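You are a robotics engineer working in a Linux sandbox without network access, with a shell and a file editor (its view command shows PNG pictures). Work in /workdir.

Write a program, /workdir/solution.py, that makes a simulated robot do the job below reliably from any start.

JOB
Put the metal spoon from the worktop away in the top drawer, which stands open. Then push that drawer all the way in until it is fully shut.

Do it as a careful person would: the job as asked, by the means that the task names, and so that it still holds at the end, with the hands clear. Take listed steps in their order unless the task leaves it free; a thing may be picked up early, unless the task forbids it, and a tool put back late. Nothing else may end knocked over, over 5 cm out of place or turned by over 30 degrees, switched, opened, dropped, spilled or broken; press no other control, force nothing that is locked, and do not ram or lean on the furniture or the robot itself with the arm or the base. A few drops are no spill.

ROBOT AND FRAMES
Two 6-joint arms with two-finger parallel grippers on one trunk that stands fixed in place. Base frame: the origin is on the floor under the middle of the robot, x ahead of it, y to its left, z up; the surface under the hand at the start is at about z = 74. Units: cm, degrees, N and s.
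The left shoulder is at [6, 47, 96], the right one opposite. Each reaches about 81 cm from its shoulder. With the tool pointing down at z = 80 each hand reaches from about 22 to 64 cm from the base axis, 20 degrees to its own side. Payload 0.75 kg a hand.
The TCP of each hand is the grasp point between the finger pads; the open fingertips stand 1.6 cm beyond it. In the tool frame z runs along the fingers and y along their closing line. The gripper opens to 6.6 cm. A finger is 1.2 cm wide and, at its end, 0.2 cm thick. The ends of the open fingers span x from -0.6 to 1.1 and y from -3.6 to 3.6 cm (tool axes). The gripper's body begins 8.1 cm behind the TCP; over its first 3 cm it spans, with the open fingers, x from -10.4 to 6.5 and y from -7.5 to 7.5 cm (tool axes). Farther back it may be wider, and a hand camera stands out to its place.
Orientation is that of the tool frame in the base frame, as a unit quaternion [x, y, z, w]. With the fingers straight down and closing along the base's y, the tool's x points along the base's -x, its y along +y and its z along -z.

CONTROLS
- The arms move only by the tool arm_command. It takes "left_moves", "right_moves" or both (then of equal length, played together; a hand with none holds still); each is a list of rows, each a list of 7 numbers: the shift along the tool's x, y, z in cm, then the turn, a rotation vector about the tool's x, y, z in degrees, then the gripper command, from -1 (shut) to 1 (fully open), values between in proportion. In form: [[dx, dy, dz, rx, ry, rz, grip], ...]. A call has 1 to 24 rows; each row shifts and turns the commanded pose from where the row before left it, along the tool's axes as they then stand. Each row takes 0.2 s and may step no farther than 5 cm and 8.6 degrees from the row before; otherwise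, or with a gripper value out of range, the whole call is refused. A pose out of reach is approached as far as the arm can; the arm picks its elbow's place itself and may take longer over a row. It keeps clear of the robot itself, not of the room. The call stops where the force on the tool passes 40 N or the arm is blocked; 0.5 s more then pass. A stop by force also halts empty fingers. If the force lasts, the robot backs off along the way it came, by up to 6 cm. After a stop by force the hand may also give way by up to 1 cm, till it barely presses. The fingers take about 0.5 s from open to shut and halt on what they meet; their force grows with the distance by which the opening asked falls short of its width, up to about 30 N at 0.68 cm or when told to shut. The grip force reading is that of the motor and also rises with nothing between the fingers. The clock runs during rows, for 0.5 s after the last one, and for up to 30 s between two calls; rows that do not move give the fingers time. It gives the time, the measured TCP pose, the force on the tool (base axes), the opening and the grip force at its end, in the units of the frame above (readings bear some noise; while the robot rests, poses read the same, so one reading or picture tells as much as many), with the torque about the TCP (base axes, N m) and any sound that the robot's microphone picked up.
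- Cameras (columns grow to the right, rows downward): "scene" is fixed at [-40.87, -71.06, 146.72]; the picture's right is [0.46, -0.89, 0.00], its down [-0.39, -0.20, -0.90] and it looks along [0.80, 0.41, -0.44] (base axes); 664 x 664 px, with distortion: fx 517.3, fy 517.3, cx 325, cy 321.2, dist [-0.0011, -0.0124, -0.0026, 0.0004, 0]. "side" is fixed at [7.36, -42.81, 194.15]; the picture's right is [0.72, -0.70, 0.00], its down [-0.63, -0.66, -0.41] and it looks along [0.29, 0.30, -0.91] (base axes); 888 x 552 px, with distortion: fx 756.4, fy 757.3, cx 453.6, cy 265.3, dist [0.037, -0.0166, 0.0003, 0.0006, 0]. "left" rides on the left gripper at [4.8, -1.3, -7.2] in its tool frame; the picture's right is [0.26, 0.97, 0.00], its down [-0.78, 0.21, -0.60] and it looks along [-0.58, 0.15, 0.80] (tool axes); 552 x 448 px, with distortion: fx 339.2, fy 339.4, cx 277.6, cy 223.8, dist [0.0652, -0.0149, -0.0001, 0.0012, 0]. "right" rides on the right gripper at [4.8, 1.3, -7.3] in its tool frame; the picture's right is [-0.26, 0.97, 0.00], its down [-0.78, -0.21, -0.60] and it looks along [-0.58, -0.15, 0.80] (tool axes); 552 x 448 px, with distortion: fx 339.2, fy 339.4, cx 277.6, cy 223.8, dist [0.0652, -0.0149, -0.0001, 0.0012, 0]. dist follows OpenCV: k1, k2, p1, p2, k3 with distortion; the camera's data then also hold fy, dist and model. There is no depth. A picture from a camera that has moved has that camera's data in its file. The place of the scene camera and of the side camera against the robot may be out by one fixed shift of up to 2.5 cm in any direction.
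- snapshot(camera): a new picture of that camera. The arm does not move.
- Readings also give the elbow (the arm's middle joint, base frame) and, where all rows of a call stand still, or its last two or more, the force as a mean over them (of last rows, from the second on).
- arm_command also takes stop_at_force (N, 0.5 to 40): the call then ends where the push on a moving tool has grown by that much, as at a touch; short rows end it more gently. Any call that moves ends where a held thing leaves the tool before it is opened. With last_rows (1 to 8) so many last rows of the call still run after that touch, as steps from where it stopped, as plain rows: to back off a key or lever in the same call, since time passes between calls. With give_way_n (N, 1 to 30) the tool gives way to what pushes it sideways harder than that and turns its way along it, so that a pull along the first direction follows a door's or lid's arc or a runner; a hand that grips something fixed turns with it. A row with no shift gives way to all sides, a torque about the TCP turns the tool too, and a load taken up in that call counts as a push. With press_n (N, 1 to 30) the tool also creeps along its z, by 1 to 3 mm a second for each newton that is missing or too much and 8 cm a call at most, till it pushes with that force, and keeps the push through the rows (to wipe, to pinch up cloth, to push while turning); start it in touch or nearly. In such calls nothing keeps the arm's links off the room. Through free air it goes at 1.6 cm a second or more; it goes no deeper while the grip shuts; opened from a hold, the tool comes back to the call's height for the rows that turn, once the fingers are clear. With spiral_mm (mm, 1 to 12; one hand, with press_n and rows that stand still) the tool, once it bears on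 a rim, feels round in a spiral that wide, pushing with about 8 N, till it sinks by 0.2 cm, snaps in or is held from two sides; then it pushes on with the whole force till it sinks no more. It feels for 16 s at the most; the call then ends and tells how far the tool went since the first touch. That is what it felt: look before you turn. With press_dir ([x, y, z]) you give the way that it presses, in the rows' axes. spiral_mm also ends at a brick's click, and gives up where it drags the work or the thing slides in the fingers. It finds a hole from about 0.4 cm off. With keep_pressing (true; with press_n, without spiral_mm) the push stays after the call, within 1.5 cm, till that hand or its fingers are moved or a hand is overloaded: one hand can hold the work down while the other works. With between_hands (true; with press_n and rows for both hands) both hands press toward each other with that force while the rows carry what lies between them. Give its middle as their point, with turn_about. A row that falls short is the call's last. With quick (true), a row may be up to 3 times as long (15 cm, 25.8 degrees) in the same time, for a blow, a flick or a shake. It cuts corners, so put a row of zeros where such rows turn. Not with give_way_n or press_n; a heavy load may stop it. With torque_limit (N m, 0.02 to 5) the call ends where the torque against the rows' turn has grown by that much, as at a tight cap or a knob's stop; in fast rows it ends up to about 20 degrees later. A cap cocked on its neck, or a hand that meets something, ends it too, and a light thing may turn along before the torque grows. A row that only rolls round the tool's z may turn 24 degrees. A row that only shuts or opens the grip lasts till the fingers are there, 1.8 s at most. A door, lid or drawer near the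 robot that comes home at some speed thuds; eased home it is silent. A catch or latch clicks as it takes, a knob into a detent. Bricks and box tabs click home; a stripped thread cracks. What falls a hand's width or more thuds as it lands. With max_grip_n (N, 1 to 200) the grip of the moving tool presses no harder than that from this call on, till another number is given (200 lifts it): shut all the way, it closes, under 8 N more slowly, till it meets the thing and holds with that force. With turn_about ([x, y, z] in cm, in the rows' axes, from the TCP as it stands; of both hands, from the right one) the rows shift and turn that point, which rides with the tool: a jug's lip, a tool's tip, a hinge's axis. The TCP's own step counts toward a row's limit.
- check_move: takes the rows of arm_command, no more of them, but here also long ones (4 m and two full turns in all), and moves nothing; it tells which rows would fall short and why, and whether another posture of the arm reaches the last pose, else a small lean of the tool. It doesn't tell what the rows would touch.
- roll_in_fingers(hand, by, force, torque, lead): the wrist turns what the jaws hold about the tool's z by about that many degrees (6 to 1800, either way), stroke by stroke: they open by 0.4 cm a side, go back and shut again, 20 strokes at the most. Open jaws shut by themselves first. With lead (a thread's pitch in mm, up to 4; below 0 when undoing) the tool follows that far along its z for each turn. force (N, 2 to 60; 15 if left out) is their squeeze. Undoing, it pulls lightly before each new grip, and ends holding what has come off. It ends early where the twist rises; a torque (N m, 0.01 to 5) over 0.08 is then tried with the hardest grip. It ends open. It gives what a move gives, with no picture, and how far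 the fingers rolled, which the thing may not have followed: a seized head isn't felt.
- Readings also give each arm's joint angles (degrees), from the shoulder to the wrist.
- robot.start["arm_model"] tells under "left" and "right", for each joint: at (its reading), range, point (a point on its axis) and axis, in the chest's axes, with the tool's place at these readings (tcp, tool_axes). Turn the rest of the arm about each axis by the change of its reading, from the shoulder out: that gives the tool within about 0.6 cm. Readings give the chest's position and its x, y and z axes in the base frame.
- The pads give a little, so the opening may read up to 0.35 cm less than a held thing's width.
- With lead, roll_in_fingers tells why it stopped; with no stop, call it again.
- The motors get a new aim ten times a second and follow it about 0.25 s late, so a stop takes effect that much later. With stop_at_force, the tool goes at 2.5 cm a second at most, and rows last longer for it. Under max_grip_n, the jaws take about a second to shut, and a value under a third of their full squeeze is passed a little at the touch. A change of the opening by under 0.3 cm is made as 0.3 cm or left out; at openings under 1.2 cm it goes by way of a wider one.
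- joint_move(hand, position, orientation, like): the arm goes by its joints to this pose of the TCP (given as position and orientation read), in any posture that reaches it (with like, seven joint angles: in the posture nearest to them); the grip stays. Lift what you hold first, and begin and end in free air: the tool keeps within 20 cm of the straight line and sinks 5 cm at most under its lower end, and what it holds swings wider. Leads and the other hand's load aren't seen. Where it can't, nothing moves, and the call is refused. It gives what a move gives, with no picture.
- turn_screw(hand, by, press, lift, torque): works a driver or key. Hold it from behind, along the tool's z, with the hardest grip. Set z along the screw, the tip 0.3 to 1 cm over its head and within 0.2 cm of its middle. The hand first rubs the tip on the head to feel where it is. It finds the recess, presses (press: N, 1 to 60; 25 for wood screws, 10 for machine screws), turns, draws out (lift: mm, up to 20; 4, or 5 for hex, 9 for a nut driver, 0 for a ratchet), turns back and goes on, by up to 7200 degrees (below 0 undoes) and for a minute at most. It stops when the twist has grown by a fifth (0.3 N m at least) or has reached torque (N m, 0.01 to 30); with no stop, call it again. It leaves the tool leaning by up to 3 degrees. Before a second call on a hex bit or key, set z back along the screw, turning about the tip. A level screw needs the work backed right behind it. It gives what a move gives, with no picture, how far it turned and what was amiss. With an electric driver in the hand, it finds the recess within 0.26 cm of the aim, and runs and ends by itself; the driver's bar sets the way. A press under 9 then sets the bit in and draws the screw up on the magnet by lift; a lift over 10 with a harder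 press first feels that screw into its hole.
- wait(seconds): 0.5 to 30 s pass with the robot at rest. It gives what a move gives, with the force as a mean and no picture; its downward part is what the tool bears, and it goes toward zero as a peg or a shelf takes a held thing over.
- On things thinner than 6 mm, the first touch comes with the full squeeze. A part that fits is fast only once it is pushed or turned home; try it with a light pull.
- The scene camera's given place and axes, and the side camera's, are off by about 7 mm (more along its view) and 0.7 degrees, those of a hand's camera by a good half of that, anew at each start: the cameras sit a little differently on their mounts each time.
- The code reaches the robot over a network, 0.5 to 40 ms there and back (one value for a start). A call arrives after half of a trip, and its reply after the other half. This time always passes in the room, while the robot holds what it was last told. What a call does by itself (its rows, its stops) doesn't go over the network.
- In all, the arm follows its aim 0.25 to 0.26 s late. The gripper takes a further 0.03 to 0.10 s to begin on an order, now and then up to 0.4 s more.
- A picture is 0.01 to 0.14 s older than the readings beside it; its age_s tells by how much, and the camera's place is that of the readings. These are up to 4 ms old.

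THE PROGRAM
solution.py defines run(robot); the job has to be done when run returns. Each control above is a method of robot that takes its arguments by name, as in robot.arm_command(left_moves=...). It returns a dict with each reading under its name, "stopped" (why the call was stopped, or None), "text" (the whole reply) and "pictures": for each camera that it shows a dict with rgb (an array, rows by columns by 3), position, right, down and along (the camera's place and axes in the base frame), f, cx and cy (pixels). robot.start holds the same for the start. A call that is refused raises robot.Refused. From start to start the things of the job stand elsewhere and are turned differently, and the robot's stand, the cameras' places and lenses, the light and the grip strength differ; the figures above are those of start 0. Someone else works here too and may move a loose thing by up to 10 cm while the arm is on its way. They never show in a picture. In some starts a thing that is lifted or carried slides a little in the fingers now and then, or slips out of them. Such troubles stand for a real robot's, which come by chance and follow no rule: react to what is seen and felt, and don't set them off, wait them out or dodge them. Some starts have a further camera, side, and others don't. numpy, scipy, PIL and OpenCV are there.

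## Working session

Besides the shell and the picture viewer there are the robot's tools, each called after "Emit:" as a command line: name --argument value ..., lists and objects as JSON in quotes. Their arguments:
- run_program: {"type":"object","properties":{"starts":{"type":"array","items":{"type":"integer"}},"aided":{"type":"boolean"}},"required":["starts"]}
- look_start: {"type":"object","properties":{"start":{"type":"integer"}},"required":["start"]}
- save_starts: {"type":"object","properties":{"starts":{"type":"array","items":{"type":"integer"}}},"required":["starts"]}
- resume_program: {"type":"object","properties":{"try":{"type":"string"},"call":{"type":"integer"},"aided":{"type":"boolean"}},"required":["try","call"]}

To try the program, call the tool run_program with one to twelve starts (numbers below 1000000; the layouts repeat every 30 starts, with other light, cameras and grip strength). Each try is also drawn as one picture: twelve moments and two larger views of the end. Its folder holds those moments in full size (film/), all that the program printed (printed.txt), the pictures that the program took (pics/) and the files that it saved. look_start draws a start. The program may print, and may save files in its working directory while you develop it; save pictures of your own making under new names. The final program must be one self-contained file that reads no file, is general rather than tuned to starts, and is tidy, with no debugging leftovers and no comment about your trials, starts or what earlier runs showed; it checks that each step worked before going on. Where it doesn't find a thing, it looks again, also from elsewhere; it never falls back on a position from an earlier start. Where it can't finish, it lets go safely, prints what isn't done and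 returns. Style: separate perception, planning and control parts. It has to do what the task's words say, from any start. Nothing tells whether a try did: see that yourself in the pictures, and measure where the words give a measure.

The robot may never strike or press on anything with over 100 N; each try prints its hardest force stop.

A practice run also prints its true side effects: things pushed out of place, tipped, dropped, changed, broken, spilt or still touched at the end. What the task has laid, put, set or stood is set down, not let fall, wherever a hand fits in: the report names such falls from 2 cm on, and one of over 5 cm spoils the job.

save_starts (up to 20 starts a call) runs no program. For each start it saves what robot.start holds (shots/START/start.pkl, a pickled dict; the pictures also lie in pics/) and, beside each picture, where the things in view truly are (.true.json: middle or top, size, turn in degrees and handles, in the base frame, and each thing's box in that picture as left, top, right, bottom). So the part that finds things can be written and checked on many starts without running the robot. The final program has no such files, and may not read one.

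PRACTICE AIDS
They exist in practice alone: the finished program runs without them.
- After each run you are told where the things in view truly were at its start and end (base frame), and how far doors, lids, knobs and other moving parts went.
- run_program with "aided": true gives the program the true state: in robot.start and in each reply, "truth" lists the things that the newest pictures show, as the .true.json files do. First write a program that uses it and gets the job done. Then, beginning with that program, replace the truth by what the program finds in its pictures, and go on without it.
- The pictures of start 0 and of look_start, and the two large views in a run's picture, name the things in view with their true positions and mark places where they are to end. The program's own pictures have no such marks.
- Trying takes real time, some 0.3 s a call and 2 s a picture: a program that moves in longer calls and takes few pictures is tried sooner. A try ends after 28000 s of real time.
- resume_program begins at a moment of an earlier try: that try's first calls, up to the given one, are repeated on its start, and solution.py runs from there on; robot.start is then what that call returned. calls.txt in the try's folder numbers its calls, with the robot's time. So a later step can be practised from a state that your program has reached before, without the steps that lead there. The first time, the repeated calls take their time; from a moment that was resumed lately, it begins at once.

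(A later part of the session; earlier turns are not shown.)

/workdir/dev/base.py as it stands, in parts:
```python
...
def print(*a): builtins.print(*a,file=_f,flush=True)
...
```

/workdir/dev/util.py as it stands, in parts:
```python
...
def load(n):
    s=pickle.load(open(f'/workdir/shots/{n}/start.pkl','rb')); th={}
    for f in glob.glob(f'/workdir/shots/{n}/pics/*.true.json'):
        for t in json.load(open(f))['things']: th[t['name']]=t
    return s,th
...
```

Emit:
run_program --starts '[4209,4212,4213,4214,4215,4216,4217,4218,4219,4220,4221,4222]' --aided false

```text
start 4209: the program ran to its end; ended at 109 s after 59 calls; force stops 0; side effects: none; picture: runs/016_start4209/film.png
truly, at the start (base frame, cm): spoon middle [58.1, -33.5, 91.9], turned 96.0 degrees; top sink unit drawer inside top [61.9, -11.8, 76.8], turned -135.0 degrees; top sink unit drawer middle [57.2, -7.1, 78.7], slid to 32.0 (shut 0.0, open 47.5); tap spout middle [47.9, -93.5, 118.2], turned to 0.0 degrees (shut 0.0, open 60.0); tap lever middle [49.2, -103.2, 98.2], turned to 0.0 degrees (shut 0.0, open 40.0); plug middle [66.5, -85.2, 92.6], turned -135.0 degrees
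truly, at the end (base frame, cm): spoon middle [70.5, -31.3, 77.7], turned 44.0 degrees; top sink unit drawer middle [79.9, -29.7, 78.7], slid to -0.0 (shut 0.0, open 47.5)
truly, parts that move: top sink unit drawer slides from 0 (shut) to 475 (open) mm: 320 at the start, -0 to 320 on the way, -0 at the end; tap spout turns from 0 (shut) to 60 (open) degrees: 0 at the start, 0 to 0 on the way, 0 at the end; tap lever turns from 0 (shut) to 40 (open) degrees: 0 at the start, 0 to 0 on the way, 0 at the end; second sink unit drawer slides from 0 (shut) to 475 (open) mm: 0 at the start, 0 to 0 on the way, 0 at the end; third sink unit drawer slides from 0 (shut) to 475 (open) mm: 0 at the start, 0 to 0 on the way, 0 at the end
The spoon lies in the top drawer, and the drawer is shut.

start 4212: the program ran to its end; ended at 95 s after 49 calls; force stops 0; side effects: none; picture: runs/016_start4212/film.png
truly, at the start (base frame, cm): spoon middle [40.5, -45.9, 91.9], turned -60.0 degrees; top sink unit drawer inside top [58.4, -15.3, 76.8], turned -135.0 degrees; top sink unit drawer middle [53.7, -10.6, 78.7], slid to 32.0 (shut 0.0, open 47.5); tub of dish soap paste middle [65.0, -49.4, 92.7], turned -135.0 degrees
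truly, at the end (base frame, cm): spoon middle [66.0, -36.6, 77.7], turned 41.0 degrees; top sink unit drawer middle [76.3, -33.3, 78.7], slid to -0.0 (shut 0.0, open 47.5)
truly, parts that move: top sink unit drawer slides from 0 (shut) to 475 (open) mm: 320 at the start, 0 to 320 on the way, -0 at the end; second sink unit drawer slides from 0 (shut) to 475 (open) mm: 0 at the start, 0 to 0 on the way, 0 at the end; third sink unit drawer slides from 0 (shut) to 475 (open) mm: 0 at the start, 0 to 0 on the way, 0 at the end
The spoon lies in the top drawer, and the drawer is shut.

start 4213: the program ran to its end; ended at 109 s after 53 calls; force stops 0; side effects: none; picture: runs/016_start4213/film.png
truly, at the start (base frame, cm): spoon middle [43.7, -49.4, 91.9], turned -177.0 degrees; top sink unit drawer inside top [58.4, -15.3, 76.8], turned -135.0 degrees; top sink unit drawer middle [53.7, -10.6, 78.7], slid to 32.0 (shut 0.0, open 47.5)
truly, at the end (base frame, cm): spoon middle [65.5, -36.1, 77.7], turned 42.0 degrees; top sink unit drawer middle [76.3, -33.3, 78.7], slid to -0.0 (shut 0.0, open 47.5)
truly, parts that move: top sink unit drawer slides from 0 (shut) to 475 (open) mm: 320 at the start, 0 to 320 on the way, -0 at the end; second sink unit drawer slides from 0 (shut) to 475 (open) mm: 0 at the start, 0 to 0 on the way, 0 at the end; third sink unit drawer slides from 0 (shut) to 475 (open) mm: 0 at the start, 0 to 0 on the way, 0 at the end
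The spoon lies in the top drawer, and the drawer is shut.

start 4214: the program ran to its end; ended at 92 s after 50 calls; force stops 0; side effects: none; picture: runs/016_start4214/film.png
truly, at the start (base frame, cm): spoon middle [42.2, -37.3, 91.9], turned 52.0 degrees; top sink unit drawer inside top [58.4, -15.3, 76.8], turned -135.0 degrees; top sink unit drawer middle [53.7, -10.6, 78.7], slid to 32.0 (shut 0.0, open 47.5); tub of dish soap paste middle [64.1, -48.5, 92.7], turned -135.0 degrees; oven glove middle [78.7, -24.8, 92.4], turned -130.0 degrees
truly, at the end (base frame, cm): spoon middle [65.5, -36.0, 77.7], turned 46.0 degrees; top sink unit drawer middle [76.3, -33.3, 78.7], slid to -0.0 (shut 0.0, open 47.5)
truly, parts that move: top sink unit drawer slides from 0 (shut) to 475 (open) mm: 320 at the start, 0 to 320 on the way, -0 at the end; second sink unit drawer slides from 0 (shut) to 475 (open) mm: 0 at the start, 0 to 0 on the way, 0 at the end; third sink unit drawer slides from 0 (shut) to 475 (open) mm: 0 at the start, 0 to 0 on the way, 0 at the end
The spoon lies in the top drawer, and the drawer is shut.

start 4215: the program ran to its end; ended at 92 s after 49 calls; force stops 0; side effects: none; picture: runs/016_start4215/film.png
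truly, at the start (base frame, cm): spoon middle [52.1, -36.3, 91.9], turned -22.0 degrees; top sink unit drawer inside top [61.9, -11.8, 76.8], turned -135.0 degrees; top sink unit drawer middle [57.2, -7.1, 78.7], slid to 32.0 (shut 0.0, open 47.5); tub of dish soap paste middle [68.3, -45.7, 92.7], turned -135.0 degrees
truly, at the end (base frame, cm): spoon middle [68.2, -33.4, 77.7], turned 44.0 degrees; top sink unit drawer middle [79.9, -29.7, 78.7], slid to -0.0 (shut 0.0, open 47.5)
truly, parts that move: top sink unit drawer slides from 0 (shut) to 475 (open) mm: 320 at the start, -0 to 320 on the way, -0 at the end; second sink unit drawer slides from 0 (shut) to 475 (open) mm: 0 at the start, 0 to 0 on the way, 0 at the end; third sink unit drawer slides from 0 (shut) to 475 (open) mm: 0 at the start, 0 to 0 on the way, 0 at the end
The spoon lies in the top drawer, and the drawer is shut.

start 4216: the program ran to its end; ended at 102 s after 52 calls; force stops 0; side effects: none; picture: runs/016_start4216/film.png
truly, at the start (base frame, cm): spoon middle [54.8, -38.5, 91.9], turned -114.0 degrees; top sink unit drawer inside top [61.9, -11.8, 76.8], turned -135.0 degrees; top sink unit drawer middle [57.2, -7.1, 78.7], slid to 32.0 (shut 0.0, open 47.5); tub of dish soap paste middle [67.3, -44.7, 92.7], turned -135.0 degrees
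truly, at the end (base frame, cm): spoon middle [69.1, -33.1, 77.7], turned 41.0 degrees; top sink unit drawer middle [79.9, -29.7, 78.7], slid to -0.0 (shut 0.0, open 47.5)
truly, parts that move: top sink unit drawer slides from 0 (shut) to 475 (open) mm: 320 at the start, 0 to 320 on the way, -0 at the end; second sink unit drawer slides from 0 (shut) to 475 (open) mm: 0 at the start, 0 to 0 on the way, 0 at the end; third sink unit drawer slides from 0 (shut) to 475 (open) mm: 0 at the start, 0 to 0 on the way, 0 at the end
The spoon lies in the top drawer, and the drawer is shut.

start 4217: the program ran to its end; ended at 95 s after 52 calls; force stops 0; side effects: none; picture: runs/016_start4217/film.png
truly, at the start (base frame, cm): spoon middle [50.6, -39.6, 91.9], turned 40.0 degrees; top sink unit drawer inside top [61.9, -11.8, 76.8], turned -135.0 degrees; top sink unit drawer middle [57.2, -7.1, 78.7], slid to 32.0 (shut 0.0, open 47.5); tub of dish soap paste middle [66.1, -43.5, 92.7], turned -135.0 degrees
truly, at the end (base frame, cm): spoon middle [68.6, -32.2, 77.7], turned 48.0 degrees; top sink unit drawer middle [79.9, -29.7, 78.7], slid to -0.0 (shut 0.0, open 47.5)
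truly, parts that move: top sink unit drawer slides from 0 (shut) to 475 (open) mm: 320 at the start, 0 to 320 on the way, -0 at the end; second sink unit drawer slides from 0 (shut) to 475 (open) mm: 0 at the start, 0 to 0 on the way, 0 at the end; third sink unit drawer slides from 0 (shut) to 475 (open) mm: 0 at the start, 0 to 0 on the way, 0 at the end
The spoon lies in the top drawer, and the drawer is shut.

start 4218: the program ran to its end; ended at 104 s after 52 calls; force stops 0; side effects: none; picture: runs/016_start4218/film.png
truly, at the start (base frame, cm): spoon middle [54.2, -43.9, 91.9], turned -102.0 degrees; top sink unit drawer inside top [61.9, -11.8, 76.8], turned -135.0 degrees; top sink unit drawer middle [57.2, -7.1, 78.7], slid to 32.0 (shut 0.0, open 47.5); tap spout middle [48.0, -93.5, 118.2], turned to 0.0 degrees (shut 0.0, open 60.0); tap lever middle [49.2, -103.2, 98.2], turned to 0.0 degrees (shut 0.0, open 40.0)
truly, at the end (base frame, cm): spoon middle [69.8, -32.5, 77.7], turned 42.0 degrees; top sink unit drawer middle [79.9, -29.7, 78.7], slid to -0.0 (shut 0.0, open 47.5)
truly, parts that move: top sink unit drawer slides from 0 (shut) to 475 (open) mm: 320 at the start, 0 to 323.8 on the way, -0 at the end; tap spout turns from 0 (shut) to 60 (open) degrees: 0 at the start, 0 to 0 on the way, 0 at the end; tap lever turns from 0 (shut) to 40 (open) degrees: 0 at the start, 0 to 0 on the way, 0 at the end; second sink unit drawer slides from 0 (shut) to 475 (open) mm: 0 at the start, 0 to 0 on the way, 0 at the end; third sink unit drawer slides from 0 (shut) to 475 (open) mm: 0 at the start, 0 to 0 on the way, 0 at the end
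The spoon lies in the top drawer, and the drawer is shut.

start 4219: the program ran to its end; ended at 95 s after 50 calls; force stops 0; side effects: none; picture: runs/016_start4219/film.png
truly, at the start (base frame, cm): spoon middle [33.2, -48.6, 91.9], turned 35.0 degrees; top sink unit drawer inside top [58.4, -15.3, 76.8], turned -135.0 degrees; top sink unit drawer middle [53.7, -10.6, 78.7], slid to 32.0 (shut 0.0, open 47.5); tub of dish soap paste middle [63.4, -55.4, 92.7], turned -135.0 degrees
truly, at the end (base frame, cm): spoon middle [66.4, -35.7, 77.7], turned 46.0 degrees; top sink unit drawer middle [76.3, -33.3, 78.7], slid to -0.0 (shut 0.0, open 47.5)
truly, parts that move: top sink unit drawer slides from 0 (shut) to 475 (open) mm: 320 at the start, 0 to 320 on the way, -0 at the end; second sink unit drawer slides from 0 (shut) to 475 (open) mm: 0 at the start, 0 to 0 on the way, 0 at the end; third sink unit drawer slides from 0 (shut) to 475 (open) mm: 0 at the start, 0 to 0 on the way, 0 at the end
The spoon lies in the top drawer, and the drawer is shut.

start 4220: the program ran to its end; ended at 90 s after 49 calls; force stops 0; side effects: none; picture: runs/016_start4220/film.png
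truly, at the start (base frame, cm): spoon middle [46.8, -44.5, 91.9], turned 17.0 degrees; top sink unit drawer inside top [61.9, -11.8, 76.8], turned -135.0 degrees; top sink unit drawer middle [57.2, -7.1, 78.7], slid to 32.0 (shut 0.0, open 47.5)
truly, at the end (base frame, cm): spoon middle [68.4, -31.4, 77.7], turned 54.0 degrees; top sink unit drawer middle [79.9, -29.7, 78.7], slid to -0.0 (shut 0.0, open 47.5)
truly, parts that move: top sink unit drawer slides from 0 (shut) to 475 (open) mm: 320 at the start, 0 to 320 on the way, -0 at the end; second sink unit drawer slides from 0 (shut) to 475 (open) mm: 0 at the start, 0 to 0 on the way, 0 at the end; third sink unit drawer slides from 0 (shut) to 475 (open) mm: 0 at the start, 0 to 0 on the way, 0 at the end
The spoon lies in the top drawer, and the drawer is shut.

start 4221: the program ran to its end; ended at 100 s after 52 calls; force stops 0; side effects: none; picture: runs/016_start4221/film.png
truly, at the start (base frame, cm): spoon middle [53.9, -41.2, 91.9], turned -82.0 degrees; top sink unit drawer inside top [58.4, -15.3, 76.8], turned -135.0 degrees; top sink unit drawer middle [53.7, -10.6, 78.7], slid to 32.0 (shut 0.0, open 47.5)
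truly, at the end (base frame, cm): spoon middle [66.3, -36.3, 77.7], turned 40.0 degrees; top sink unit drawer middle [76.3, -33.3, 78.7], slid to -0.0 (shut 0.0, open 47.5)
truly, parts that move: top sink unit drawer slides from 0 (shut) to 475 (open) mm: 320 at the start, 0 to 323.1 on the way, -0 at the end; second sink unit drawer slides from 0 (shut) to 475 (open) mm: 0 at the start, 0 to 0 on the way, 0 at the end; third sink unit drawer slides from 0 (shut) to 475 (open) mm: 0 at the start, 0 to 0 on the way, 0 at the end
The spoon lies in the top drawer, and the drawer is shut.

start 4222: the program ran to its end; ended at 97 s after 52 calls; force stops 0; side effects: none; picture: runs/016_start4222/film.png
truly, at the start (base frame, cm): spoon middle [41.5, -47.2, 91.9], turned -49.0 degrees; top sink unit drawer inside top [58.4, -15.3, 76.8], turned -135.0 degrees; top sink unit drawer middle [53.7, -10.6, 78.7], slid to 32.0 (shut 0.0, open 47.5); tub of dish soap paste middle [64.9, -49.4, 92.7], turned -135.0 degrees
truly, at the end (base frame, cm): spoon middle [66.2, -36.5, 77.7], turned 46.0 degrees; top sink unit drawer middle [76.3, -33.3, 78.7], slid to -0.0 (shut 0.0, open 47.5)
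truly, parts that move: top sink unit drawer slides from 0 (shut) to 475 (open) mm: 320 at the start, 0 to 322.3 on the way, -0 at the end; second sink unit drawer slides from 0 (shut) to 475 (open) mm: 0 at the start, 0 to 0 on the way, 0 at the end; third sink unit drawer slides from 0 (shut) to 475 (open) mm: 0 at the start, 0 to 0 on the way, 0 at the end
The spoon lies in the top drawer, and the drawer is shut.
```

Emit:
run_program --starts '[4223,4224,4225,4226,4227,4228,4229,4239,4269,4299,4329,4359]' --aided false

```text
start 4223: the program ran to its end; ended at 98 s after 49 calls; force stops 0; side effects: none; picture: runs/017_start4223/film.png
truly, at the start (base frame, cm): spoon middle [50.6, -44.6, 91.9], turned 165.0 degrees; top sink unit drawer inside top [65.4, -15.3, 76.8], turned -135.0 degrees; top sink unit drawer middle [60.8, -10.6, 78.7], slid to 32.0 (shut 0.0, open 47.5); tub of dish soap paste middle [68.5, -57.3, 92.7], turned -135.0 degrees
truly, at the end (base frame, cm): spoon middle [72.9, -36.6, 77.7], turned 49.0 degrees; top sink unit drawer middle [83.4, -33.3, 78.7], slid to -0.0 (shut 0.0, open 47.5)
truly, parts that move: top sink unit drawer slides from 0 (shut) to 475 (open) mm: 320 at the start, -0 to 320.1 on the way, -0 at the end; second sink unit drawer slides from 0 (shut) to 475 (open) mm: 0 at the start, 0 to 0 on the way, 0 at the end; third sink unit drawer slides from 0 (shut) to 475 (open) mm: 0 at the start, 0 to 0 on the way, 0 at the end
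The spoon lies in the top drawer, and the drawer is shut.

start 4224: the program ran to its end; ended at 101 s after 50 calls; force stops 0; side effects: none; picture: runs/017_start4224/film.png
truly, at the start (base frame, cm): spoon middle [50.2, -34.8, 91.9], turned -91.0 degrees; top sink unit drawer inside top [61.9, -11.8, 76.8], turned -135.0 degrees; top sink unit drawer middle [57.2, -7.1, 78.7], slid to 32.0 (shut 0.0, open 47.5); tap spout middle [48.0, -93.5, 118.2], turned to 0.0 degrees (shut 0.0, open 60.0)
truly, at the end (base frame, cm): spoon middle [69.5, -32.2, 77.7], turned 43.0 degrees; top sink unit drawer middle [79.9, -29.7, 78.7], slid to -0.0 (shut 0.0, open 47.5)
truly, parts that move: top sink unit drawer slides from 0 (shut) to 475 (open) mm: 320 at the start, -0 to 320 on the way, -0 at the end; tap spout turns from 0 (shut) to 60 (open) degrees: 0 at the start, 0 to 0 on the way, 0 at the end; second sink unit drawer slides from 0 (shut) to 475 (open) mm: 0 at the start, 0 to 0 on the way, 0 at the end; third sink unit drawer slides from 0 (shut) to 475 (open) mm: 0 at the start, 0 to 0 on the way, 0 at the end
The spoon lies in the top drawer, and the drawer is shut.

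start 4225: the program ran to its end; ended at 106 s after 61 calls; force stops 0; side effects: none; picture: runs/017_start4225/film.png
truly, at the start (base frame, cm): spoon middle [51.0, -38.8, 91.9], turned 63.0 degrees; top sink unit drawer inside top [58.4, -15.3, 76.8], turned -135.0 degrees; top sink unit drawer middle [53.7, -10.6, 78.7], slid to 32.0 (shut 0.0, open 47.5)
truly, at the end (base frame, cm): spoon middle [66.3, -35.1, 77.7], turned 38.0 degrees; top sink unit drawer middle [76.3, -33.3, 78.7], slid to -0.0 (shut 0.0, open 47.5)
truly, parts that move: top sink unit drawer slides from 0 (shut) to 475 (open) mm: 320 at the start, 0 to 320 on the way, -0 at the end; second sink unit drawer slides from 0 (shut) to 475 (open) mm: 0 at the start, 0 to 0 on the way, 0 at the end; third sink unit drawer slides from 0 (shut) to 475 (open) mm: 0 at the start, 0 to 0 on the way, 0 at the end
The spoon lies in the top drawer, and the drawer is shut.

start 4226: the program ran to its end; ended at 101 s after 51 calls; force stops 0; side effects: none; picture: runs/017_start4226/film.png
truly, at the start (base frame, cm): spoon middle [50.6, -33.2, 91.9], turned -79.0 degrees; top sink unit drawer inside top [58.4, -15.3, 76.8], turned -135.0 degrees; top sink unit drawer middle [53.7, -10.6, 78.7], slid to 32.0 (shut 0.0, open 47.5)
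truly, at the end (base frame, cm): spoon middle [64.5, -36.8, 77.7], turned 47.0 degrees; top sink unit drawer middle [76.3, -33.3, 78.7], slid to -0.0 (shut 0.0, open 47.5)
truly, parts that move: top sink unit drawer slides from 0 (shut) to 475 (open) mm: 320 at the start, -0 to 320 on the way, -0 at the end; second sink unit drawer slides from 0 (shut) to 475 (open) mm: 0 at the start, 0 to 0 on the way, 0 at the end; third sink unit drawer slides from 0 (shut) to 475 (open) mm: 0 at the start, 0 to 0 on the way, 0 at the end
The spoon lies in the top drawer, and the drawer is shut.

start 4227: the program ran to its end; ended at 95 s after 47 calls; force stops 0; side effects: none; picture: runs/017_start4227/film.png
truly, at the start (base frame, cm): spoon middle [51.1, -44.2, 91.9], turned -103.0 degrees; top sink unit drawer inside top [58.4, -15.3, 76.8], turned -135.0 degrees; top sink unit drawer middle [53.7, -10.6, 78.7], slid to 32.0 (shut 0.0, open 47.5); tap spout middle [44.4, -97.0, 118.2], turned to 0.0 degrees (shut 0.0, open 60.0)
truly, at the end (base frame, cm): spoon middle [66.9, -36.2, 77.7], turned 35.0 degrees; top sink unit drawer middle [76.3, -33.3, 78.7], slid to -0.0 (shut 0.0, open 47.5)
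truly, parts that move: top sink unit drawer slides from 0 (shut) to 475 (open) mm: 320 at the start, -0 to 320 on the way, -0 at the end; tap spout turns from 0 (shut) to 60 (open) degrees: 0 at the start, 0 to 0 on the way, 0 at the end; second sink unit drawer slides from 0 (shut) to 475 (open) mm: 0 at the start, 0 to 0 on the way, 0 at the end; third sink unit drawer slides from 0 (shut) to 475 (open) mm: 0 at the start, 0 to 0 on the way, 0 at the end
The spoon lies in the top drawer, and the drawer is shut.

start 4228: the program ran to its end; ended at 111 s after 60 calls; force stops 0; side effects: none; picture: runs/017_start4228/film.png
truly, at the start (base frame, cm): spoon middle [54.0, -35.2, 91.9], turned 121.0 degrees; top sink unit drawer inside top [61.9, -11.8, 76.8], turned -135.0 degrees; top sink unit drawer middle [57.2, -7.1, 78.7], slid to 32.0 (shut 0.0, open 47.5); tap spout middle [47.9, -93.5, 118.2], turned to 0.0 degrees (shut 0.0, open 60.0); tap lever middle [49.2, -103.2, 98.2], turned to 0.0 degrees (shut 0.0, open 40.0); plug middle [66.5, -85.2, 92.6], turned -135.0 degrees
truly, at the end (base frame, cm): spoon middle [69.8, -32.6, 77.7], turned 43.0 degrees; top sink unit drawer middle [79.9, -29.7, 78.7], slid to -0.0 (shut 0.0, open 47.5)
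truly, parts that move: top sink unit drawer slides from 0 (shut) to 475 (open) mm: 320 at the start, -0 to 320 on the way, -0 at the end; tap spout turns from 0 (shut) to 60 (open) degrees: 0 at the start, 0 to 0 on the way, 0 at the end; tap lever turns from 0 (shut) to 40 (open) degrees: 0 at the start, 0 to 0 on the way, 0 at the end; second sink unit drawer slides from 0 (shut) to 475 (open) mm: 0 at the start, 0 to 0 on the way, 0 at the end; third sink unit drawer slides from 0 (shut) to 475 (open) mm: 0 at the start, 0 to 0 on the way, 0 at the end
The spoon lies in the top drawer, and the drawer is shut.

start 4229: the program ran to its end; ended at 104 s after 58 calls; force stops 0; side effects: none; picture: runs/017_start4229/film.png
truly, at the start (base frame, cm): spoon middle [47.0, -47.7, 91.9], turned 6.0 degrees; top sink unit drawer inside top [61.9, -18.9, 76.8], turned -135.0 degrees; top sink unit drawer middle [57.2, -14.2, 78.7], slid to 32.0 (shut 0.0, open 47.5)
truly, at the end (base frame, cm): spoon middle [69.1, -39.2, 77.7], turned 44.0 degrees; top sink unit drawer middle [79.9, -36.8, 78.7], slid to -0.0 (shut 0.0, open 47.5)
truly, parts that move: top sink unit drawer slides from 0 (shut) to 475 (open) mm: 320 at the start, 0 to 320 on the way, -0 at the end; second sink unit drawer slides from 0 (shut) to 475 (open) mm: 0 at the start, 0 to 0 on the way, 0 at the end; third sink unit drawer slides from 0 (shut) to 475 (open) mm: 0 at the start, 0 to 0 on the way, 0 at the end
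The spoon lies in the top drawer, and the drawer is shut.

start 4239: the program ran to its end; ended at 100 s after 50 calls; force stops 0; side effects: none; picture: runs/017_start4239/film.png
truly, at the start (base frame, cm): spoon middle [58.1, -33.5, 91.9], turned 96.0 degrees; top sink unit drawer inside top [61.9, -11.8, 76.8], turned -135.0 degrees; top sink unit drawer middle [57.2, -7.1, 78.7], slid to 32.0 (shut 0.0, open 47.5); tap spout middle [47.9, -93.5, 118.2], turned to 0.0 degrees (shut 0.0, open 60.0); tap lever middle [49.2, -103.2, 98.2], turned to 0.0 degrees (shut 0.0, open 40.0); plug middle [66.5, -85.2, 92.6], turned -135.0 degrees
truly, at the end (base frame, cm): spoon middle [69.3, -31.9, 77.7], turned 45.0 degrees; top sink unit drawer middle [79.9, -29.7, 78.7], slid to -0.0 (shut 0.0, open 47.5)
truly, parts that move: top sink unit drawer slides from 0 (shut) to 475 (open) mm: 320 at the start, 0 to 320.5 on the way, -0 at the end; tap spout turns from 0 (shut) to 60 (open) degrees: 0 at the start, 0 to 0 on the way, 0 at the end; tap lever turns from 0 (shut) to 40 (open) degrees: 0 at the start, 0 to 0 on the way, 0 at the end; second sink unit drawer slides from 0 (shut) to 475 (open) mm: 0 at the start, 0 to 0 on the way, 0 at the end; third sink unit drawer slides from 0 (shut) to 475 (open) mm: 0 at the start, 0 to 0 on the way, 0 at the end
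The spoon lies in the top drawer, and the drawer is shut.

start 4269: the program ran to its end; ended at 113 s after 58 calls; force stops 0; side effects: none; picture: runs/017_start4269/film.png
truly, at the start (base frame, cm): spoon middle [58.1, -33.5, 91.9], turned 96.0 degrees; top sink unit drawer inside top [61.9, -11.8, 76.8], turned -135.0 degrees; top sink unit drawer middle [57.2, -7.1, 78.7], slid to 32.0 (shut 0.0, open 47.5); tap spout middle [47.9, -93.5, 118.2], turned to 0.0 degrees (shut 0.0, open 60.0); tap lever middle [49.2, -103.2, 98.2], turned to 0.0 degrees (shut 0.0, open 40.0); plug middle [66.5, -85.2, 92.6], turned -135.0 degrees
truly, at the end (base frame, cm): spoon middle [69.8, -31.6, 77.7], turned 69.0 degrees; top sink unit drawer middle [79.9, -29.7, 78.7], slid to -0.0 (shut 0.0, open 47.5)
truly, parts that move: top sink unit drawer slides from 0 (shut) to 475 (open) mm: 320 at the start, 0 to 320.3 on the way, -0 at the end; tap spout turns from 0 (shut) to 60 (open) degrees: 0 at the start, 0 to 0 on the way, 0 at the end; tap lever turns from 0 (shut) to 40 (open) degrees: 0 at the start, 0 to 0 on the way, 0 at the end; second sink unit drawer slides from 0 (shut) to 475 (open) mm: 0 at the start, 0 to 0 on the way, 0 at the end; third sink unit drawer slides from 0 (shut) to 475 (open) mm: 0 at the start, 0 to 0 on the way, 0 at the end
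The spoon lies in the top drawer, and the drawer is shut.

start 4299: the program ran to its end; ended at 101 s after 51 calls; force stops 0; side effects: none; picture: runs/017_start4299/film.png
truly, at the start (base frame, cm): spoon middle [58.1, -33.5, 91.9], turned 96.0 degrees; top sink unit drawer inside top [61.9, -11.8, 76.8], turned -135.0 degrees; top sink unit drawer middle [57.2, -7.1, 78.7], slid to 32.0 (shut 0.0, open 47.5); tap spout middle [47.9, -93.5, 118.2], turned to 0.0 degrees (shut 0.0, open 60.0); plug middle [66.5, -85.2, 92.6], turned -135.0 degrees
truly, at the end (base frame, cm): spoon middle [69.9, -32.6, 77.7], turned 45.0 degrees; top sink unit drawer middle [79.9, -29.7, 78.7], slid to -0.0 (shut 0.0, open 47.5)
truly, parts that move: top sink unit drawer slides from 0 (shut) to 475 (open) mm: 320 at the start, 0 to 320 on the way, -0 at the end; tap spout turns from 0 (shut) to 60 (open) degrees: 0 at the start, 0 to 0 on the way, 0 at the end; second sink unit drawer slides from 0 (shut) to 475 (open) mm: 0 at the start, 0 to 0 on the way, 0 at the end; third sink unit drawer slides from 0 (shut) to 475 (open) mm: 0 at the start, 0 to 0 on the way, 0 at the end
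The spoon lies in the top drawer, and the drawer is shut.

start 4329: the program ran to its end; ended at 100 s after 50 calls; force stops 0; side effects: none; picture: runs/017_start4329/film.png
truly, at the start (base frame, cm): spoon middle [58.1, -33.5, 91.9], turned 96.0 degrees; top sink unit drawer inside top [61.9, -11.8, 76.8], turned -135.0 degrees; top sink unit drawer middle [57.2, -7.1, 78.7], slid to 32.0 (shut 0.0, open 47.5); tub of dish soap paste middle [67.0, -51.8, 92.7], turned -135.0 degrees
truly, at the end (base frame, cm): spoon middle [69.5, -31.6, 77.7], turned 42.0 degrees; top sink unit drawer middle [79.9, -29.7, 78.7], slid to -0.0 (shut 0.0, open 47.5)
truly, parts that move: top sink unit drawer slides from 0 (shut) to 475 (open) mm: 320 at the start, 0 to 320.8 on the way, -0 at the end; second sink unit drawer slides from 0 (shut) to 475 (open) mm: 0 at the start, 0 to 0 on the way, 0 at the end; third sink unit drawer slides from 0 (shut) to 475 (open) mm: 0 at the start, 0 to 0 on the way, 0 at the end
The spoon lies in the top drawer, and the drawer is shut.

start 4359: the program ran to its end; ended at 96 s after 49 calls; force stops 0; side effects: none; picture: runs/017_start4359/film.png
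truly, at the start (base frame, cm): spoon middle [58.1, -33.5, 91.9], turned 96.0 degrees; top sink unit drawer inside top [61.9, -11.8, 76.8], turned -135.0 degrees; top sink unit drawer middle [57.2, -7.1, 78.7], slid to 32.0 (shut 0.0, open 47.5); tub of dish soap paste middle [67.0, -51.7, 92.7], turned -135.0 degrees
truly, at the end (base frame, cm): spoon middle [69.2, -32.8, 77.7], turned 45.0 degrees; top sink unit drawer middle [79.9, -29.7, 78.7], slid to -0.0 (shut 0.0, open 47.5)
truly, parts that move: top sink unit drawer slides from 0 (shut) to 475 (open) mm: 320 at the start, 0 to 321.1 on the way, -0 at the end; second sink unit drawer slides from 0 (shut) to 475 (open) mm: 0 at the start, 0 to 0 on the way, 0 at the end; third sink unit drawer slides from 0 (shut) to 475 (open) mm: 0 at the start, 0 to 0 on the way, 0 at the end
The spoon lies in the top drawer, and the drawer is shut.
```

Emit:
run_program --starts '[5100,5101,5102,5103,5104,5105,5106,5107,5108,5109,5110,5111]' --aided false

```text
start 5100: the program ran to its end; ended at 113 s after 60 calls; force stops 0; side effects: none; picture: runs/018_start5100/film.png
truly, at the start (base frame, cm): spoon middle [49.6, -40.2, 91.9], turned 140.0 degrees; top sink unit drawer inside top [58.4, -15.3, 76.8], turned -135.0 degrees; top sink unit drawer middle [53.7, -10.6, 78.7], slid to 32.0 (shut 0.0, open 47.5)
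truly, at the end (base frame, cm): spoon middle [65.9, -35.9, 77.7], turned 49.0 degrees; top sink unit drawer middle [76.3, -33.3, 78.7], slid to -0.0 (shut 0.0, open 47.5)
truly, parts that move: top sink unit drawer slides from 0 (shut) to 475 (open) mm: 320 at the start, 0 to 323.2 on the way, -0 at the end; second sink unit drawer slides from 0 (shut) to 475 (open) mm: 0 at the start, 0 to 0 on the way, 0 at the end; third sink unit drawer slides from 0 (shut) to 475 (open) mm: 0 at the start, 0 to 0 on the way, 0 at the end
The spoon lies in the top drawer, and the drawer is shut.

start 5101: the program ran to its end; ended at 103 s after 52 calls; force stops 0; side effects: none; picture: runs/018_start5101/film.png
truly, at the start (base frame, cm): spoon middle [48.6, -36.1, 91.9], turned -168.0 degrees; top sink unit drawer inside top [61.9, -11.8, 76.8], turned -135.0 degrees; top sink unit drawer middle [57.2, -7.1, 78.7], slid to 32.0 (shut 0.0, open 47.5); tub of dish soap paste middle [67.7, -51.1, 92.7], turned -135.0 degrees
truly, at the end (base frame, cm): spoon middle [69.6, -32.3, 77.7], turned 43.0 degrees; top sink unit drawer middle [79.9, -29.7, 78.7], slid to -0.0 (shut 0.0, open 47.5)
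truly, parts that move: top sink unit drawer slides from 0 (shut) to 475 (open) mm: 320 at the start, 0 to 320 on the way, -0 at the end; second sink unit drawer slides from 0 (shut) to 475 (open) mm: 0 at the start, 0 to 0 on the way, 0 at the end; third sink unit drawer slides from 0 (shut) to 475 (open) mm: 0 at the start, 0 to 0 on the way, 0 at the end
The spoon lies in the top drawer, and the drawer is shut.

start 5102: the program ran to its end; ended at 96 s after 51 calls; force stops 0; side effects: none; picture: runs/018_start5102/film.png
truly, at the start (base frame, cm): spoon middle [41.0, -49.2, 91.9], turned 123.0 degrees; top sink unit drawer inside top [58.4, -15.3, 76.8], turned -135.0 degrees; top sink unit drawer middle [53.7, -10.6, 78.7], slid to 32.0 (shut 0.0, open 47.5); tub of dish soap paste middle [64.3, -48.7, 92.7], turned -135.0 degrees
truly, at the end (base frame, cm): spoon middle [66.2, -35.5, 77.7], turned 44.0 degrees; top sink unit drawer middle [76.3, -33.3, 78.7], slid to -0.0 (shut 0.0, open 47.5)
truly, parts that move: top sink unit drawer slides from 0 (shut) to 475 (open) mm: 320 at the start, -0 to 320 on the way, -0 at the end; second sink unit drawer slides from 0 (shut) to 475 (open) mm: 0 at the start, 0 to 0 on the way, 0 at the end; third sink unit drawer slides from 0 (shut) to 475 (open) mm: 0 at the start, 0 to 0 on the way, 0 at the end
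The spoon lies in the top drawer, and the drawer is shut.

start 5103: the program ran to its end; ended at 101 s after 51 calls; force stops 0; side effects: none; picture: runs/018_start5103/film.png
truly, at the start (base frame, cm): spoon middle [52.2, -36.3, 91.9], turned -133.0 degrees; top sink unit drawer inside top [58.4, -15.3, 76.8], turned -135.0 degrees; top sink unit drawer middle [53.7, -10.6, 78.7], slid to 32.0 (shut 0.0, open 47.5); tub of dish soap paste middle [64.6, -49.0, 92.7], turned -135.0 degrees
truly, at the end (base frame, cm): spoon middle [65.7, -35.8, 77.7], turned 52.0 degrees; top sink unit drawer middle [76.3, -33.3, 78.7], slid to -0.0 (shut 0.0, open 47.5)
truly, parts that move: top sink unit drawer slides from 0 (shut) to 475 (open) mm: 320 at the start, 0 to 320 on the way, -0 at the end; second sink unit drawer slides from 0 (shut) to 475 (open) mm: 0 at the start, 0 to 0 on the way, 0 at the end; third sink unit drawer slides from 0 (shut) to 475 (open) mm: 0 at the start, 0 to 0 on the way, 0 at the end
The spoon lies in the top drawer, and the drawer is shut.

start 5104: the program ran to its end; ended at 97 s after 51 calls; force stops 0; side effects: none; picture: runs/018_start5104/film.png
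truly, at the start (base frame, cm): spoon middle [42.7, -46.5, 91.9], turned 10.0 degrees; top sink unit drawer inside top [58.4, -15.3, 76.8], turned -135.0 degrees; top sink unit drawer middle [53.7, -10.6, 78.7], slid to 32.0 (shut 0.0, open 47.5); tub of dish soap paste middle [62.7, -47.2, 92.7], turned -135.0 degrees
truly, at the end (base frame, cm): spoon middle [65.5, -36.3, 77.7], turned 46.0 degrees; top sink unit drawer middle [76.3, -33.3, 78.7], slid to -0.0 (shut 0.0, open 47.5)
truly, parts that move: top sink unit drawer slides from 0 (shut) to 475 (open) mm: 320 at the start, 0 to 320 on the way, -0 at the end; second sink unit drawer slides from 0 (shut) to 475 (open) mm: 0 at the start, 0 to 0 on the way, 0 at the end; third sink unit drawer slides from 0 (shut) to 475 (open) mm: 0 at the start, 0 to 0 on the way, 0 at the end
The spoon lies in the top drawer, and the drawer is shut.

start 5105: the program ran to its end; ended at 109 s after 61 calls; force stops 0; side effects: none; picture: runs/018_start5105/film.png
truly, at the start (base frame, cm): spoon middle [48.7, -48.6, 91.9], turned 6.0 degrees; top sink unit drawer inside top [58.4, -15.3, 76.8], turned -135.0 degrees; top sink unit drawer middle [53.7, -10.6, 78.7], slid to 32.0 (shut 0.0, open 47.5)
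truly, at the end (base frame, cm): spoon middle [65.3, -35.6, 77.7], turned 42.0 degrees; top sink unit drawer middle [76.3, -33.3, 78.7], slid to -0.0 (shut 0.0, open 47.5)
truly, parts that move: top sink unit drawer slides from 0 (shut) to 475 (open) mm: 320 at the start, 0 to 320 on the way, -0 at the end; second sink unit drawer slides from 0 (shut) to 475 (open) mm: 0 at the start, 0 to 0 on the way, 0 at the end; third sink unit drawer slides from 0 (shut) to 475 (open) mm: 0 at the start, 0 to 0 on the way, 0 at the end
The spoon lies in the top drawer, and the drawer is shut.

start 5106: the program ran to its end; ended at 117 s after 61 calls; force stops 0; side effects: none; picture: runs/018_start5106/film.png
truly, at the start (base frame, cm): spoon middle [49.6, -40.4, 91.9], turned -100.0 degrees; top sink unit drawer inside top [58.4, -15.3, 76.8], turned -135.0 degrees; top sink unit drawer middle [53.7, -10.6, 78.7], slid to 32.0 (shut 0.0, open 47.5); tub of dish soap paste middle [62.7, -56.1, 92.7], turned -135.0 degrees
truly, at the end (base frame, cm): spoon middle [66.4, -36.2, 77.7], turned 45.0 degrees; top sink unit drawer middle [76.3, -33.3, 78.7], slid to -0.0 (shut 0.0, open 47.5)
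truly, parts that move: top sink unit drawer slides from 0 (shut) to 475 (open) mm: 320 at the start, 0 to 320 on the way, -0 at the end; second sink unit drawer slides from 0 (shut) to 475 (open) mm: 0 at the start, 0 to 0 on the way, 0 at the end; third sink unit drawer slides from 0 (shut) to 475 (open) mm: 0 at the start, 0 to 0 on the way, 0 at the end
The spoon lies in the top drawer, and the drawer is shut.

start 5107: the program ran to its end; ended at 97 s after 52 calls; force stops 0; side effects: none; picture: runs/018_start5107/film.png
truly, at the start (base frame, cm): spoon middle [45.7, -46.0, 91.9], turned 140.0 degrees; top sink unit drawer inside top [58.4, -15.3, 76.8], turned -135.0 degrees; top sink unit drawer middle [53.7, -10.6, 78.7], slid to 32.0 (shut 0.0, open 47.5); tub of dish soap paste middle [62.9, -47.4, 92.7], turned -135.0 degrees
truly, at the end (base frame, cm): spoon middle [65.7, -35.7, 77.7], turned 39.0 degrees; top sink unit drawer middle [76.3, -33.3, 78.7], slid to -0.0 (shut 0.0, open 47.5)
truly, parts that move: top sink unit drawer slides from 0 (shut) to 475 (open) mm: 320 at the start, 0 to 320 on the way, -0 at the end; second sink unit drawer slides from 0 (shut) to 475 (open) mm: 0 at the start, 0 to 0 on the way, 0 at the end; third sink unit drawer slides from 0 (shut) to 475 (open) mm: 0 at the start, 0 to 0 on the way, 0 at the end
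The spoon lies in the top drawer, and the drawer is shut.

start 5108: the program ran to its end; ended at 101 s after 52 calls; force stops 0; side effects: none; picture: runs/018_start5108/film.png
truly, at the start (base frame, cm): spoon middle [49.8, -38.6, 91.9], turned 137.0 degrees; top sink unit drawer inside top [58.4, -15.3, 76.8], turned -135.0 degrees; top sink unit drawer middle [53.7, -10.6, 78.7], slid to 32.0 (shut 0.0, open 47.5); tub of dish soap paste middle [65.0, -53.8, 92.7], turned -135.0 degrees; oven glove middle [78.7, -24.8, 92.4], turned -130.0 degrees
truly, at the end (base frame, cm): spoon middle [66.2, -35.8, 77.7], turned 43.0 degrees; top sink unit drawer middle [76.3, -33.3, 78.7], slid to -0.0 (shut 0.0, open 47.5)
truly, parts that move: top sink unit drawer slides from 0 (shut) to 475 (open) mm: 320 at the start, -0 to 320 on the way, -0 at the end; second sink unit drawer slides from 0 (shut) to 475 (open) mm: 0 at the start, 0 to 0 on the way, 0 at the end; third sink unit drawer slides from 0 (shut) to 475 (open) mm: 0 at the start, 0 to 0 on the way, 0 at the end
The spoon lies in the top drawer, and the drawer is shut.

start 5109: the program ran to its end; ended at 108 s after 57 calls; force stops 0; side effects: none; picture: runs/018_start5109/film.png
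truly, at the start (base frame, cm): spoon middle [58.1, -33.5, 91.9], turned 96.0 degrees; top sink unit drawer inside top [61.9, -11.8, 76.8], turned -135.0 degrees; top sink unit drawer middle [57.2, -7.1, 78.7], slid to 32.0 (shut 0.0, open 47.5); tap spout middle [47.9, -93.5, 118.2], turned to 0.0 degrees (shut 0.0, open 60.0); tap lever middle [49.2, -103.2, 98.2], turned to 0.0 degrees (shut 0.0, open 40.0); plug middle [66.5, -85.2, 92.6], turned -135.0 degrees
truly, at the end (base frame, cm): spoon middle [69.0, -32.5, 77.7], turned 45.0 degrees; top sink unit drawer middle [79.9, -29.7, 78.7], slid to -0.0 (shut 0.0, open 47.5)
truly, parts that move: top sink unit drawer slides from 0 (shut) to 475 (open) mm: 320 at the start, 0 to 320 on the way, -0 at the end; tap spout turns from 0 (shut) to 60 (open) degrees: 0 at the start, 0 to 0 on the way, 0 at the end; tap lever turns from 0 (shut) to 40 (open) degrees: 0 at the start, 0 to 0 on the way, 0 at the end; second sink unit drawer slides from 0 (shut) to 475 (open) mm: 0 at the start, 0 to 0 on the way, 0 at the end; third sink unit drawer slides from 0 (shut) to 475 (open) mm: 0 at the start, 0 to 0 on the way, 0 at the end
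The spoon lies in the top drawer, and the drawer is shut.

start 5110: the program ran to its end; ended at 104 s after 56 calls; force stops 0; side effects: none; picture: runs/018_start5110/film.png
truly, at the start (base frame, cm): spoon middle [48.9, -46.7, 91.9], turned 61.0 degrees; top sink unit drawer inside top [58.4, -15.3, 76.8], turned -135.0 degrees; top sink unit drawer middle [53.7, -10.6, 78.7], slid to 32.0 (shut 0.0, open 47.5)
truly, at the end (base frame, cm): spoon middle [66.9, -35.3, 77.7], turned 43.0 degrees; top sink unit drawer middle [76.3, -33.3, 78.7], slid to -0.0 (shut 0.0, open 47.5)
truly, parts that move: top sink unit drawer slides from 0 (shut) to 475 (open) mm: 320 at the start, 0 to 320 on the way, -0 at the end; tap spout turns from 0 (shut) to 60 (open) degrees: 0 at the start, 0 to 0 on the way, 0 at the end; second sink unit drawer slides from 0 (shut) to 475 (open) mm: 0 at the start, 0 to 0 on the way, 0 at the end; third sink unit drawer slides from 0 (shut) to 475 (open) mm: 0 at the start, 0 to 0 on the way, 0 at the end
The spoon lies in the top drawer, and the drawer is shut.

start 5111: the program ran to its end; ended at 102 s after 53 calls; force stops 0; side effects: none; picture: runs/018_start5111/film.png
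truly, at the start (base frame, cm): spoon middle [55.4, -41.6, 91.9], turned 113.0 degrees; top sink unit drawer inside top [58.4, -15.3, 76.8], turned -135.0 degrees; top sink unit drawer middle [53.7, -10.6, 78.7], slid to 32.0 (shut 0.0, open 47.5); tap spout middle [44.4, -97.0, 118.2], turned to 0.0 degrees (shut 0.0, open 60.0); tap lever middle [45.7, -106.8, 98.2], turned to 0.0 degrees (shut 0.0, open 40.0); plug middle [62.9, -88.7, 92.6], turned -135.0 degrees
truly, at the end (base frame, cm): spoon middle [65.2, -36.3, 77.7], turned 38.0 degrees; top sink unit drawer middle [76.3, -33.3, 78.7], slid to -0.0 (shut 0.0, open 47.5)
truly, parts that move: top sink unit drawer slides from 0 (shut) to 475 (open) mm: 320 at the start, -0 to 320 on the way, -0 at the end; tap spout turns from 0 (shut) to 60 (open) degrees: 0 at the start, 0 to 0 on the way, 0 at the end; tap lever turns from 0 (shut) to 40 (open) degrees: 0 at the start, 0 to 0 on the way, 0 at the end; second sink unit drawer slides from 0 (shut) to 475 (open) mm: 0 at the start, 0 to 0 on the way, 0 at the end; third sink unit drawer slides from 0 (shut) to 475 (open) mm: 0 at the start, 0 to 0 on the way, 0 at the end
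The spoon lies in the top drawer, and the drawer is shut.
```

View /workdir/runs/018_start5106/film.png

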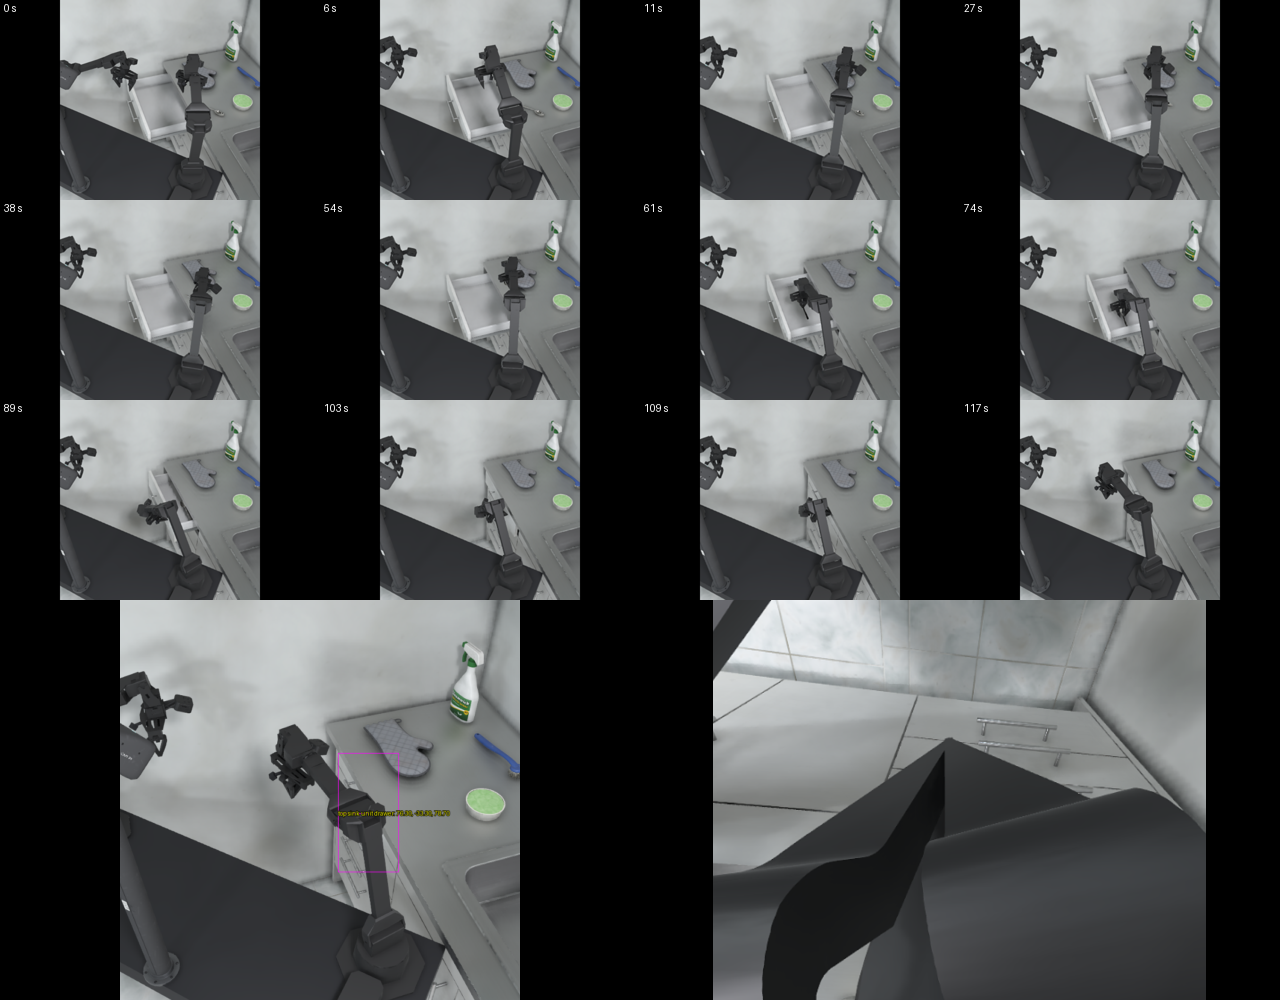

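```bash
cd /workdir && python - <<'E'
import cv2,numpy as np,glob,json
rows=[]
for d in sorted(glob.glob('runs/01[678]_*')):
    fs=sorted(glob.glob(d+'/pics/*_right.json'))[2:]
    z=[json.load(open(f))['position'][2] for f in fs]
    print(d[5:],len(open(d+'/calls.txt').readlines()),' '.join(f'{v:.0f}' for v in z))
    if sum(v>122 for v in z)>0:
        ims=[cv2.resize(cv2.imread(f[:-4]+'png'),(160,130)) for f in fs][:12]
        cv2.putText(ims[0],d[-4:],(3,16),0,0.55,(0,255,255),2)
        rows.append(np.hstack(ims+[ims[0]*0]*(12-len(ims))))
cv2.imwrite('v/a.png',np.vstack(rows))
E
```

```text
016_start4209 59 115 108 103 125 118 109 104 103 100 112
016_start4212 49 116 109 103 100 111
016_start4213 53 116 107 104 100 112
016_start4214 50 117 108 103 104 100 111
016_start4215 49 116 109 103 104 100 112
016_start4216 52 117 109 102 104 100 112
016_start4217 52 116 109 104 103 104 100 112
016_start4218 52 116 109 102 104 100 112
016_start4219 50 116 109 104 100 112
016_start4220 49 117 108 103 104 100 111
016_start4221 52 116 109 102 104 100 111
016_start4222 52 117 108 104 103 100 111
017_start4223 49 117 107 104 100 112
017_start4224 50 117 107 104 100 112
017_start4225 61 116 108 104 125 117 108 104 103 104 100 112
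017_start4226 51 117 107 104 100 112
017_start4227 47 116 107 104 100 111
017_start4228 60 116 109 102 125 118 107 104 104 100 112
017_start4229 58 117 108 103 116 110 103 104 100 111
017_start4239 50 116 108 103 100 112
017_start4269 58 116 108 104 125 116 107 103 100 112
017_start4299 51 115 124 117 108 104 100 112
017_start4329 50 117 108 104 100 112
017_start4359 49 116 108 104 100 112
018_start5100 60 116 106 103 125 117 108 102 103 99 111
018_start5101 52 117 107 104 100 112
018_start5102 51 116 107 104 104 100 111
018_start5103 51 117 109 102 100 111
018_start5104 51 116 108 103 104 100 112
018_start5105 61 116 109 103 125 118 108 104 103 100 111
018_start5106 61 116 107 104 125 118 108 102 104 100 111
018_start5107 52 116 107 104 104 100 112
018_start5108 52 116 107 104 100 112
018_start5109 57 116 108 104 115 109 103 99 112
018_start5110 56 116 109 104 117 109 104 100 111
018_start5111 53 116 109 102 104 100 111
```

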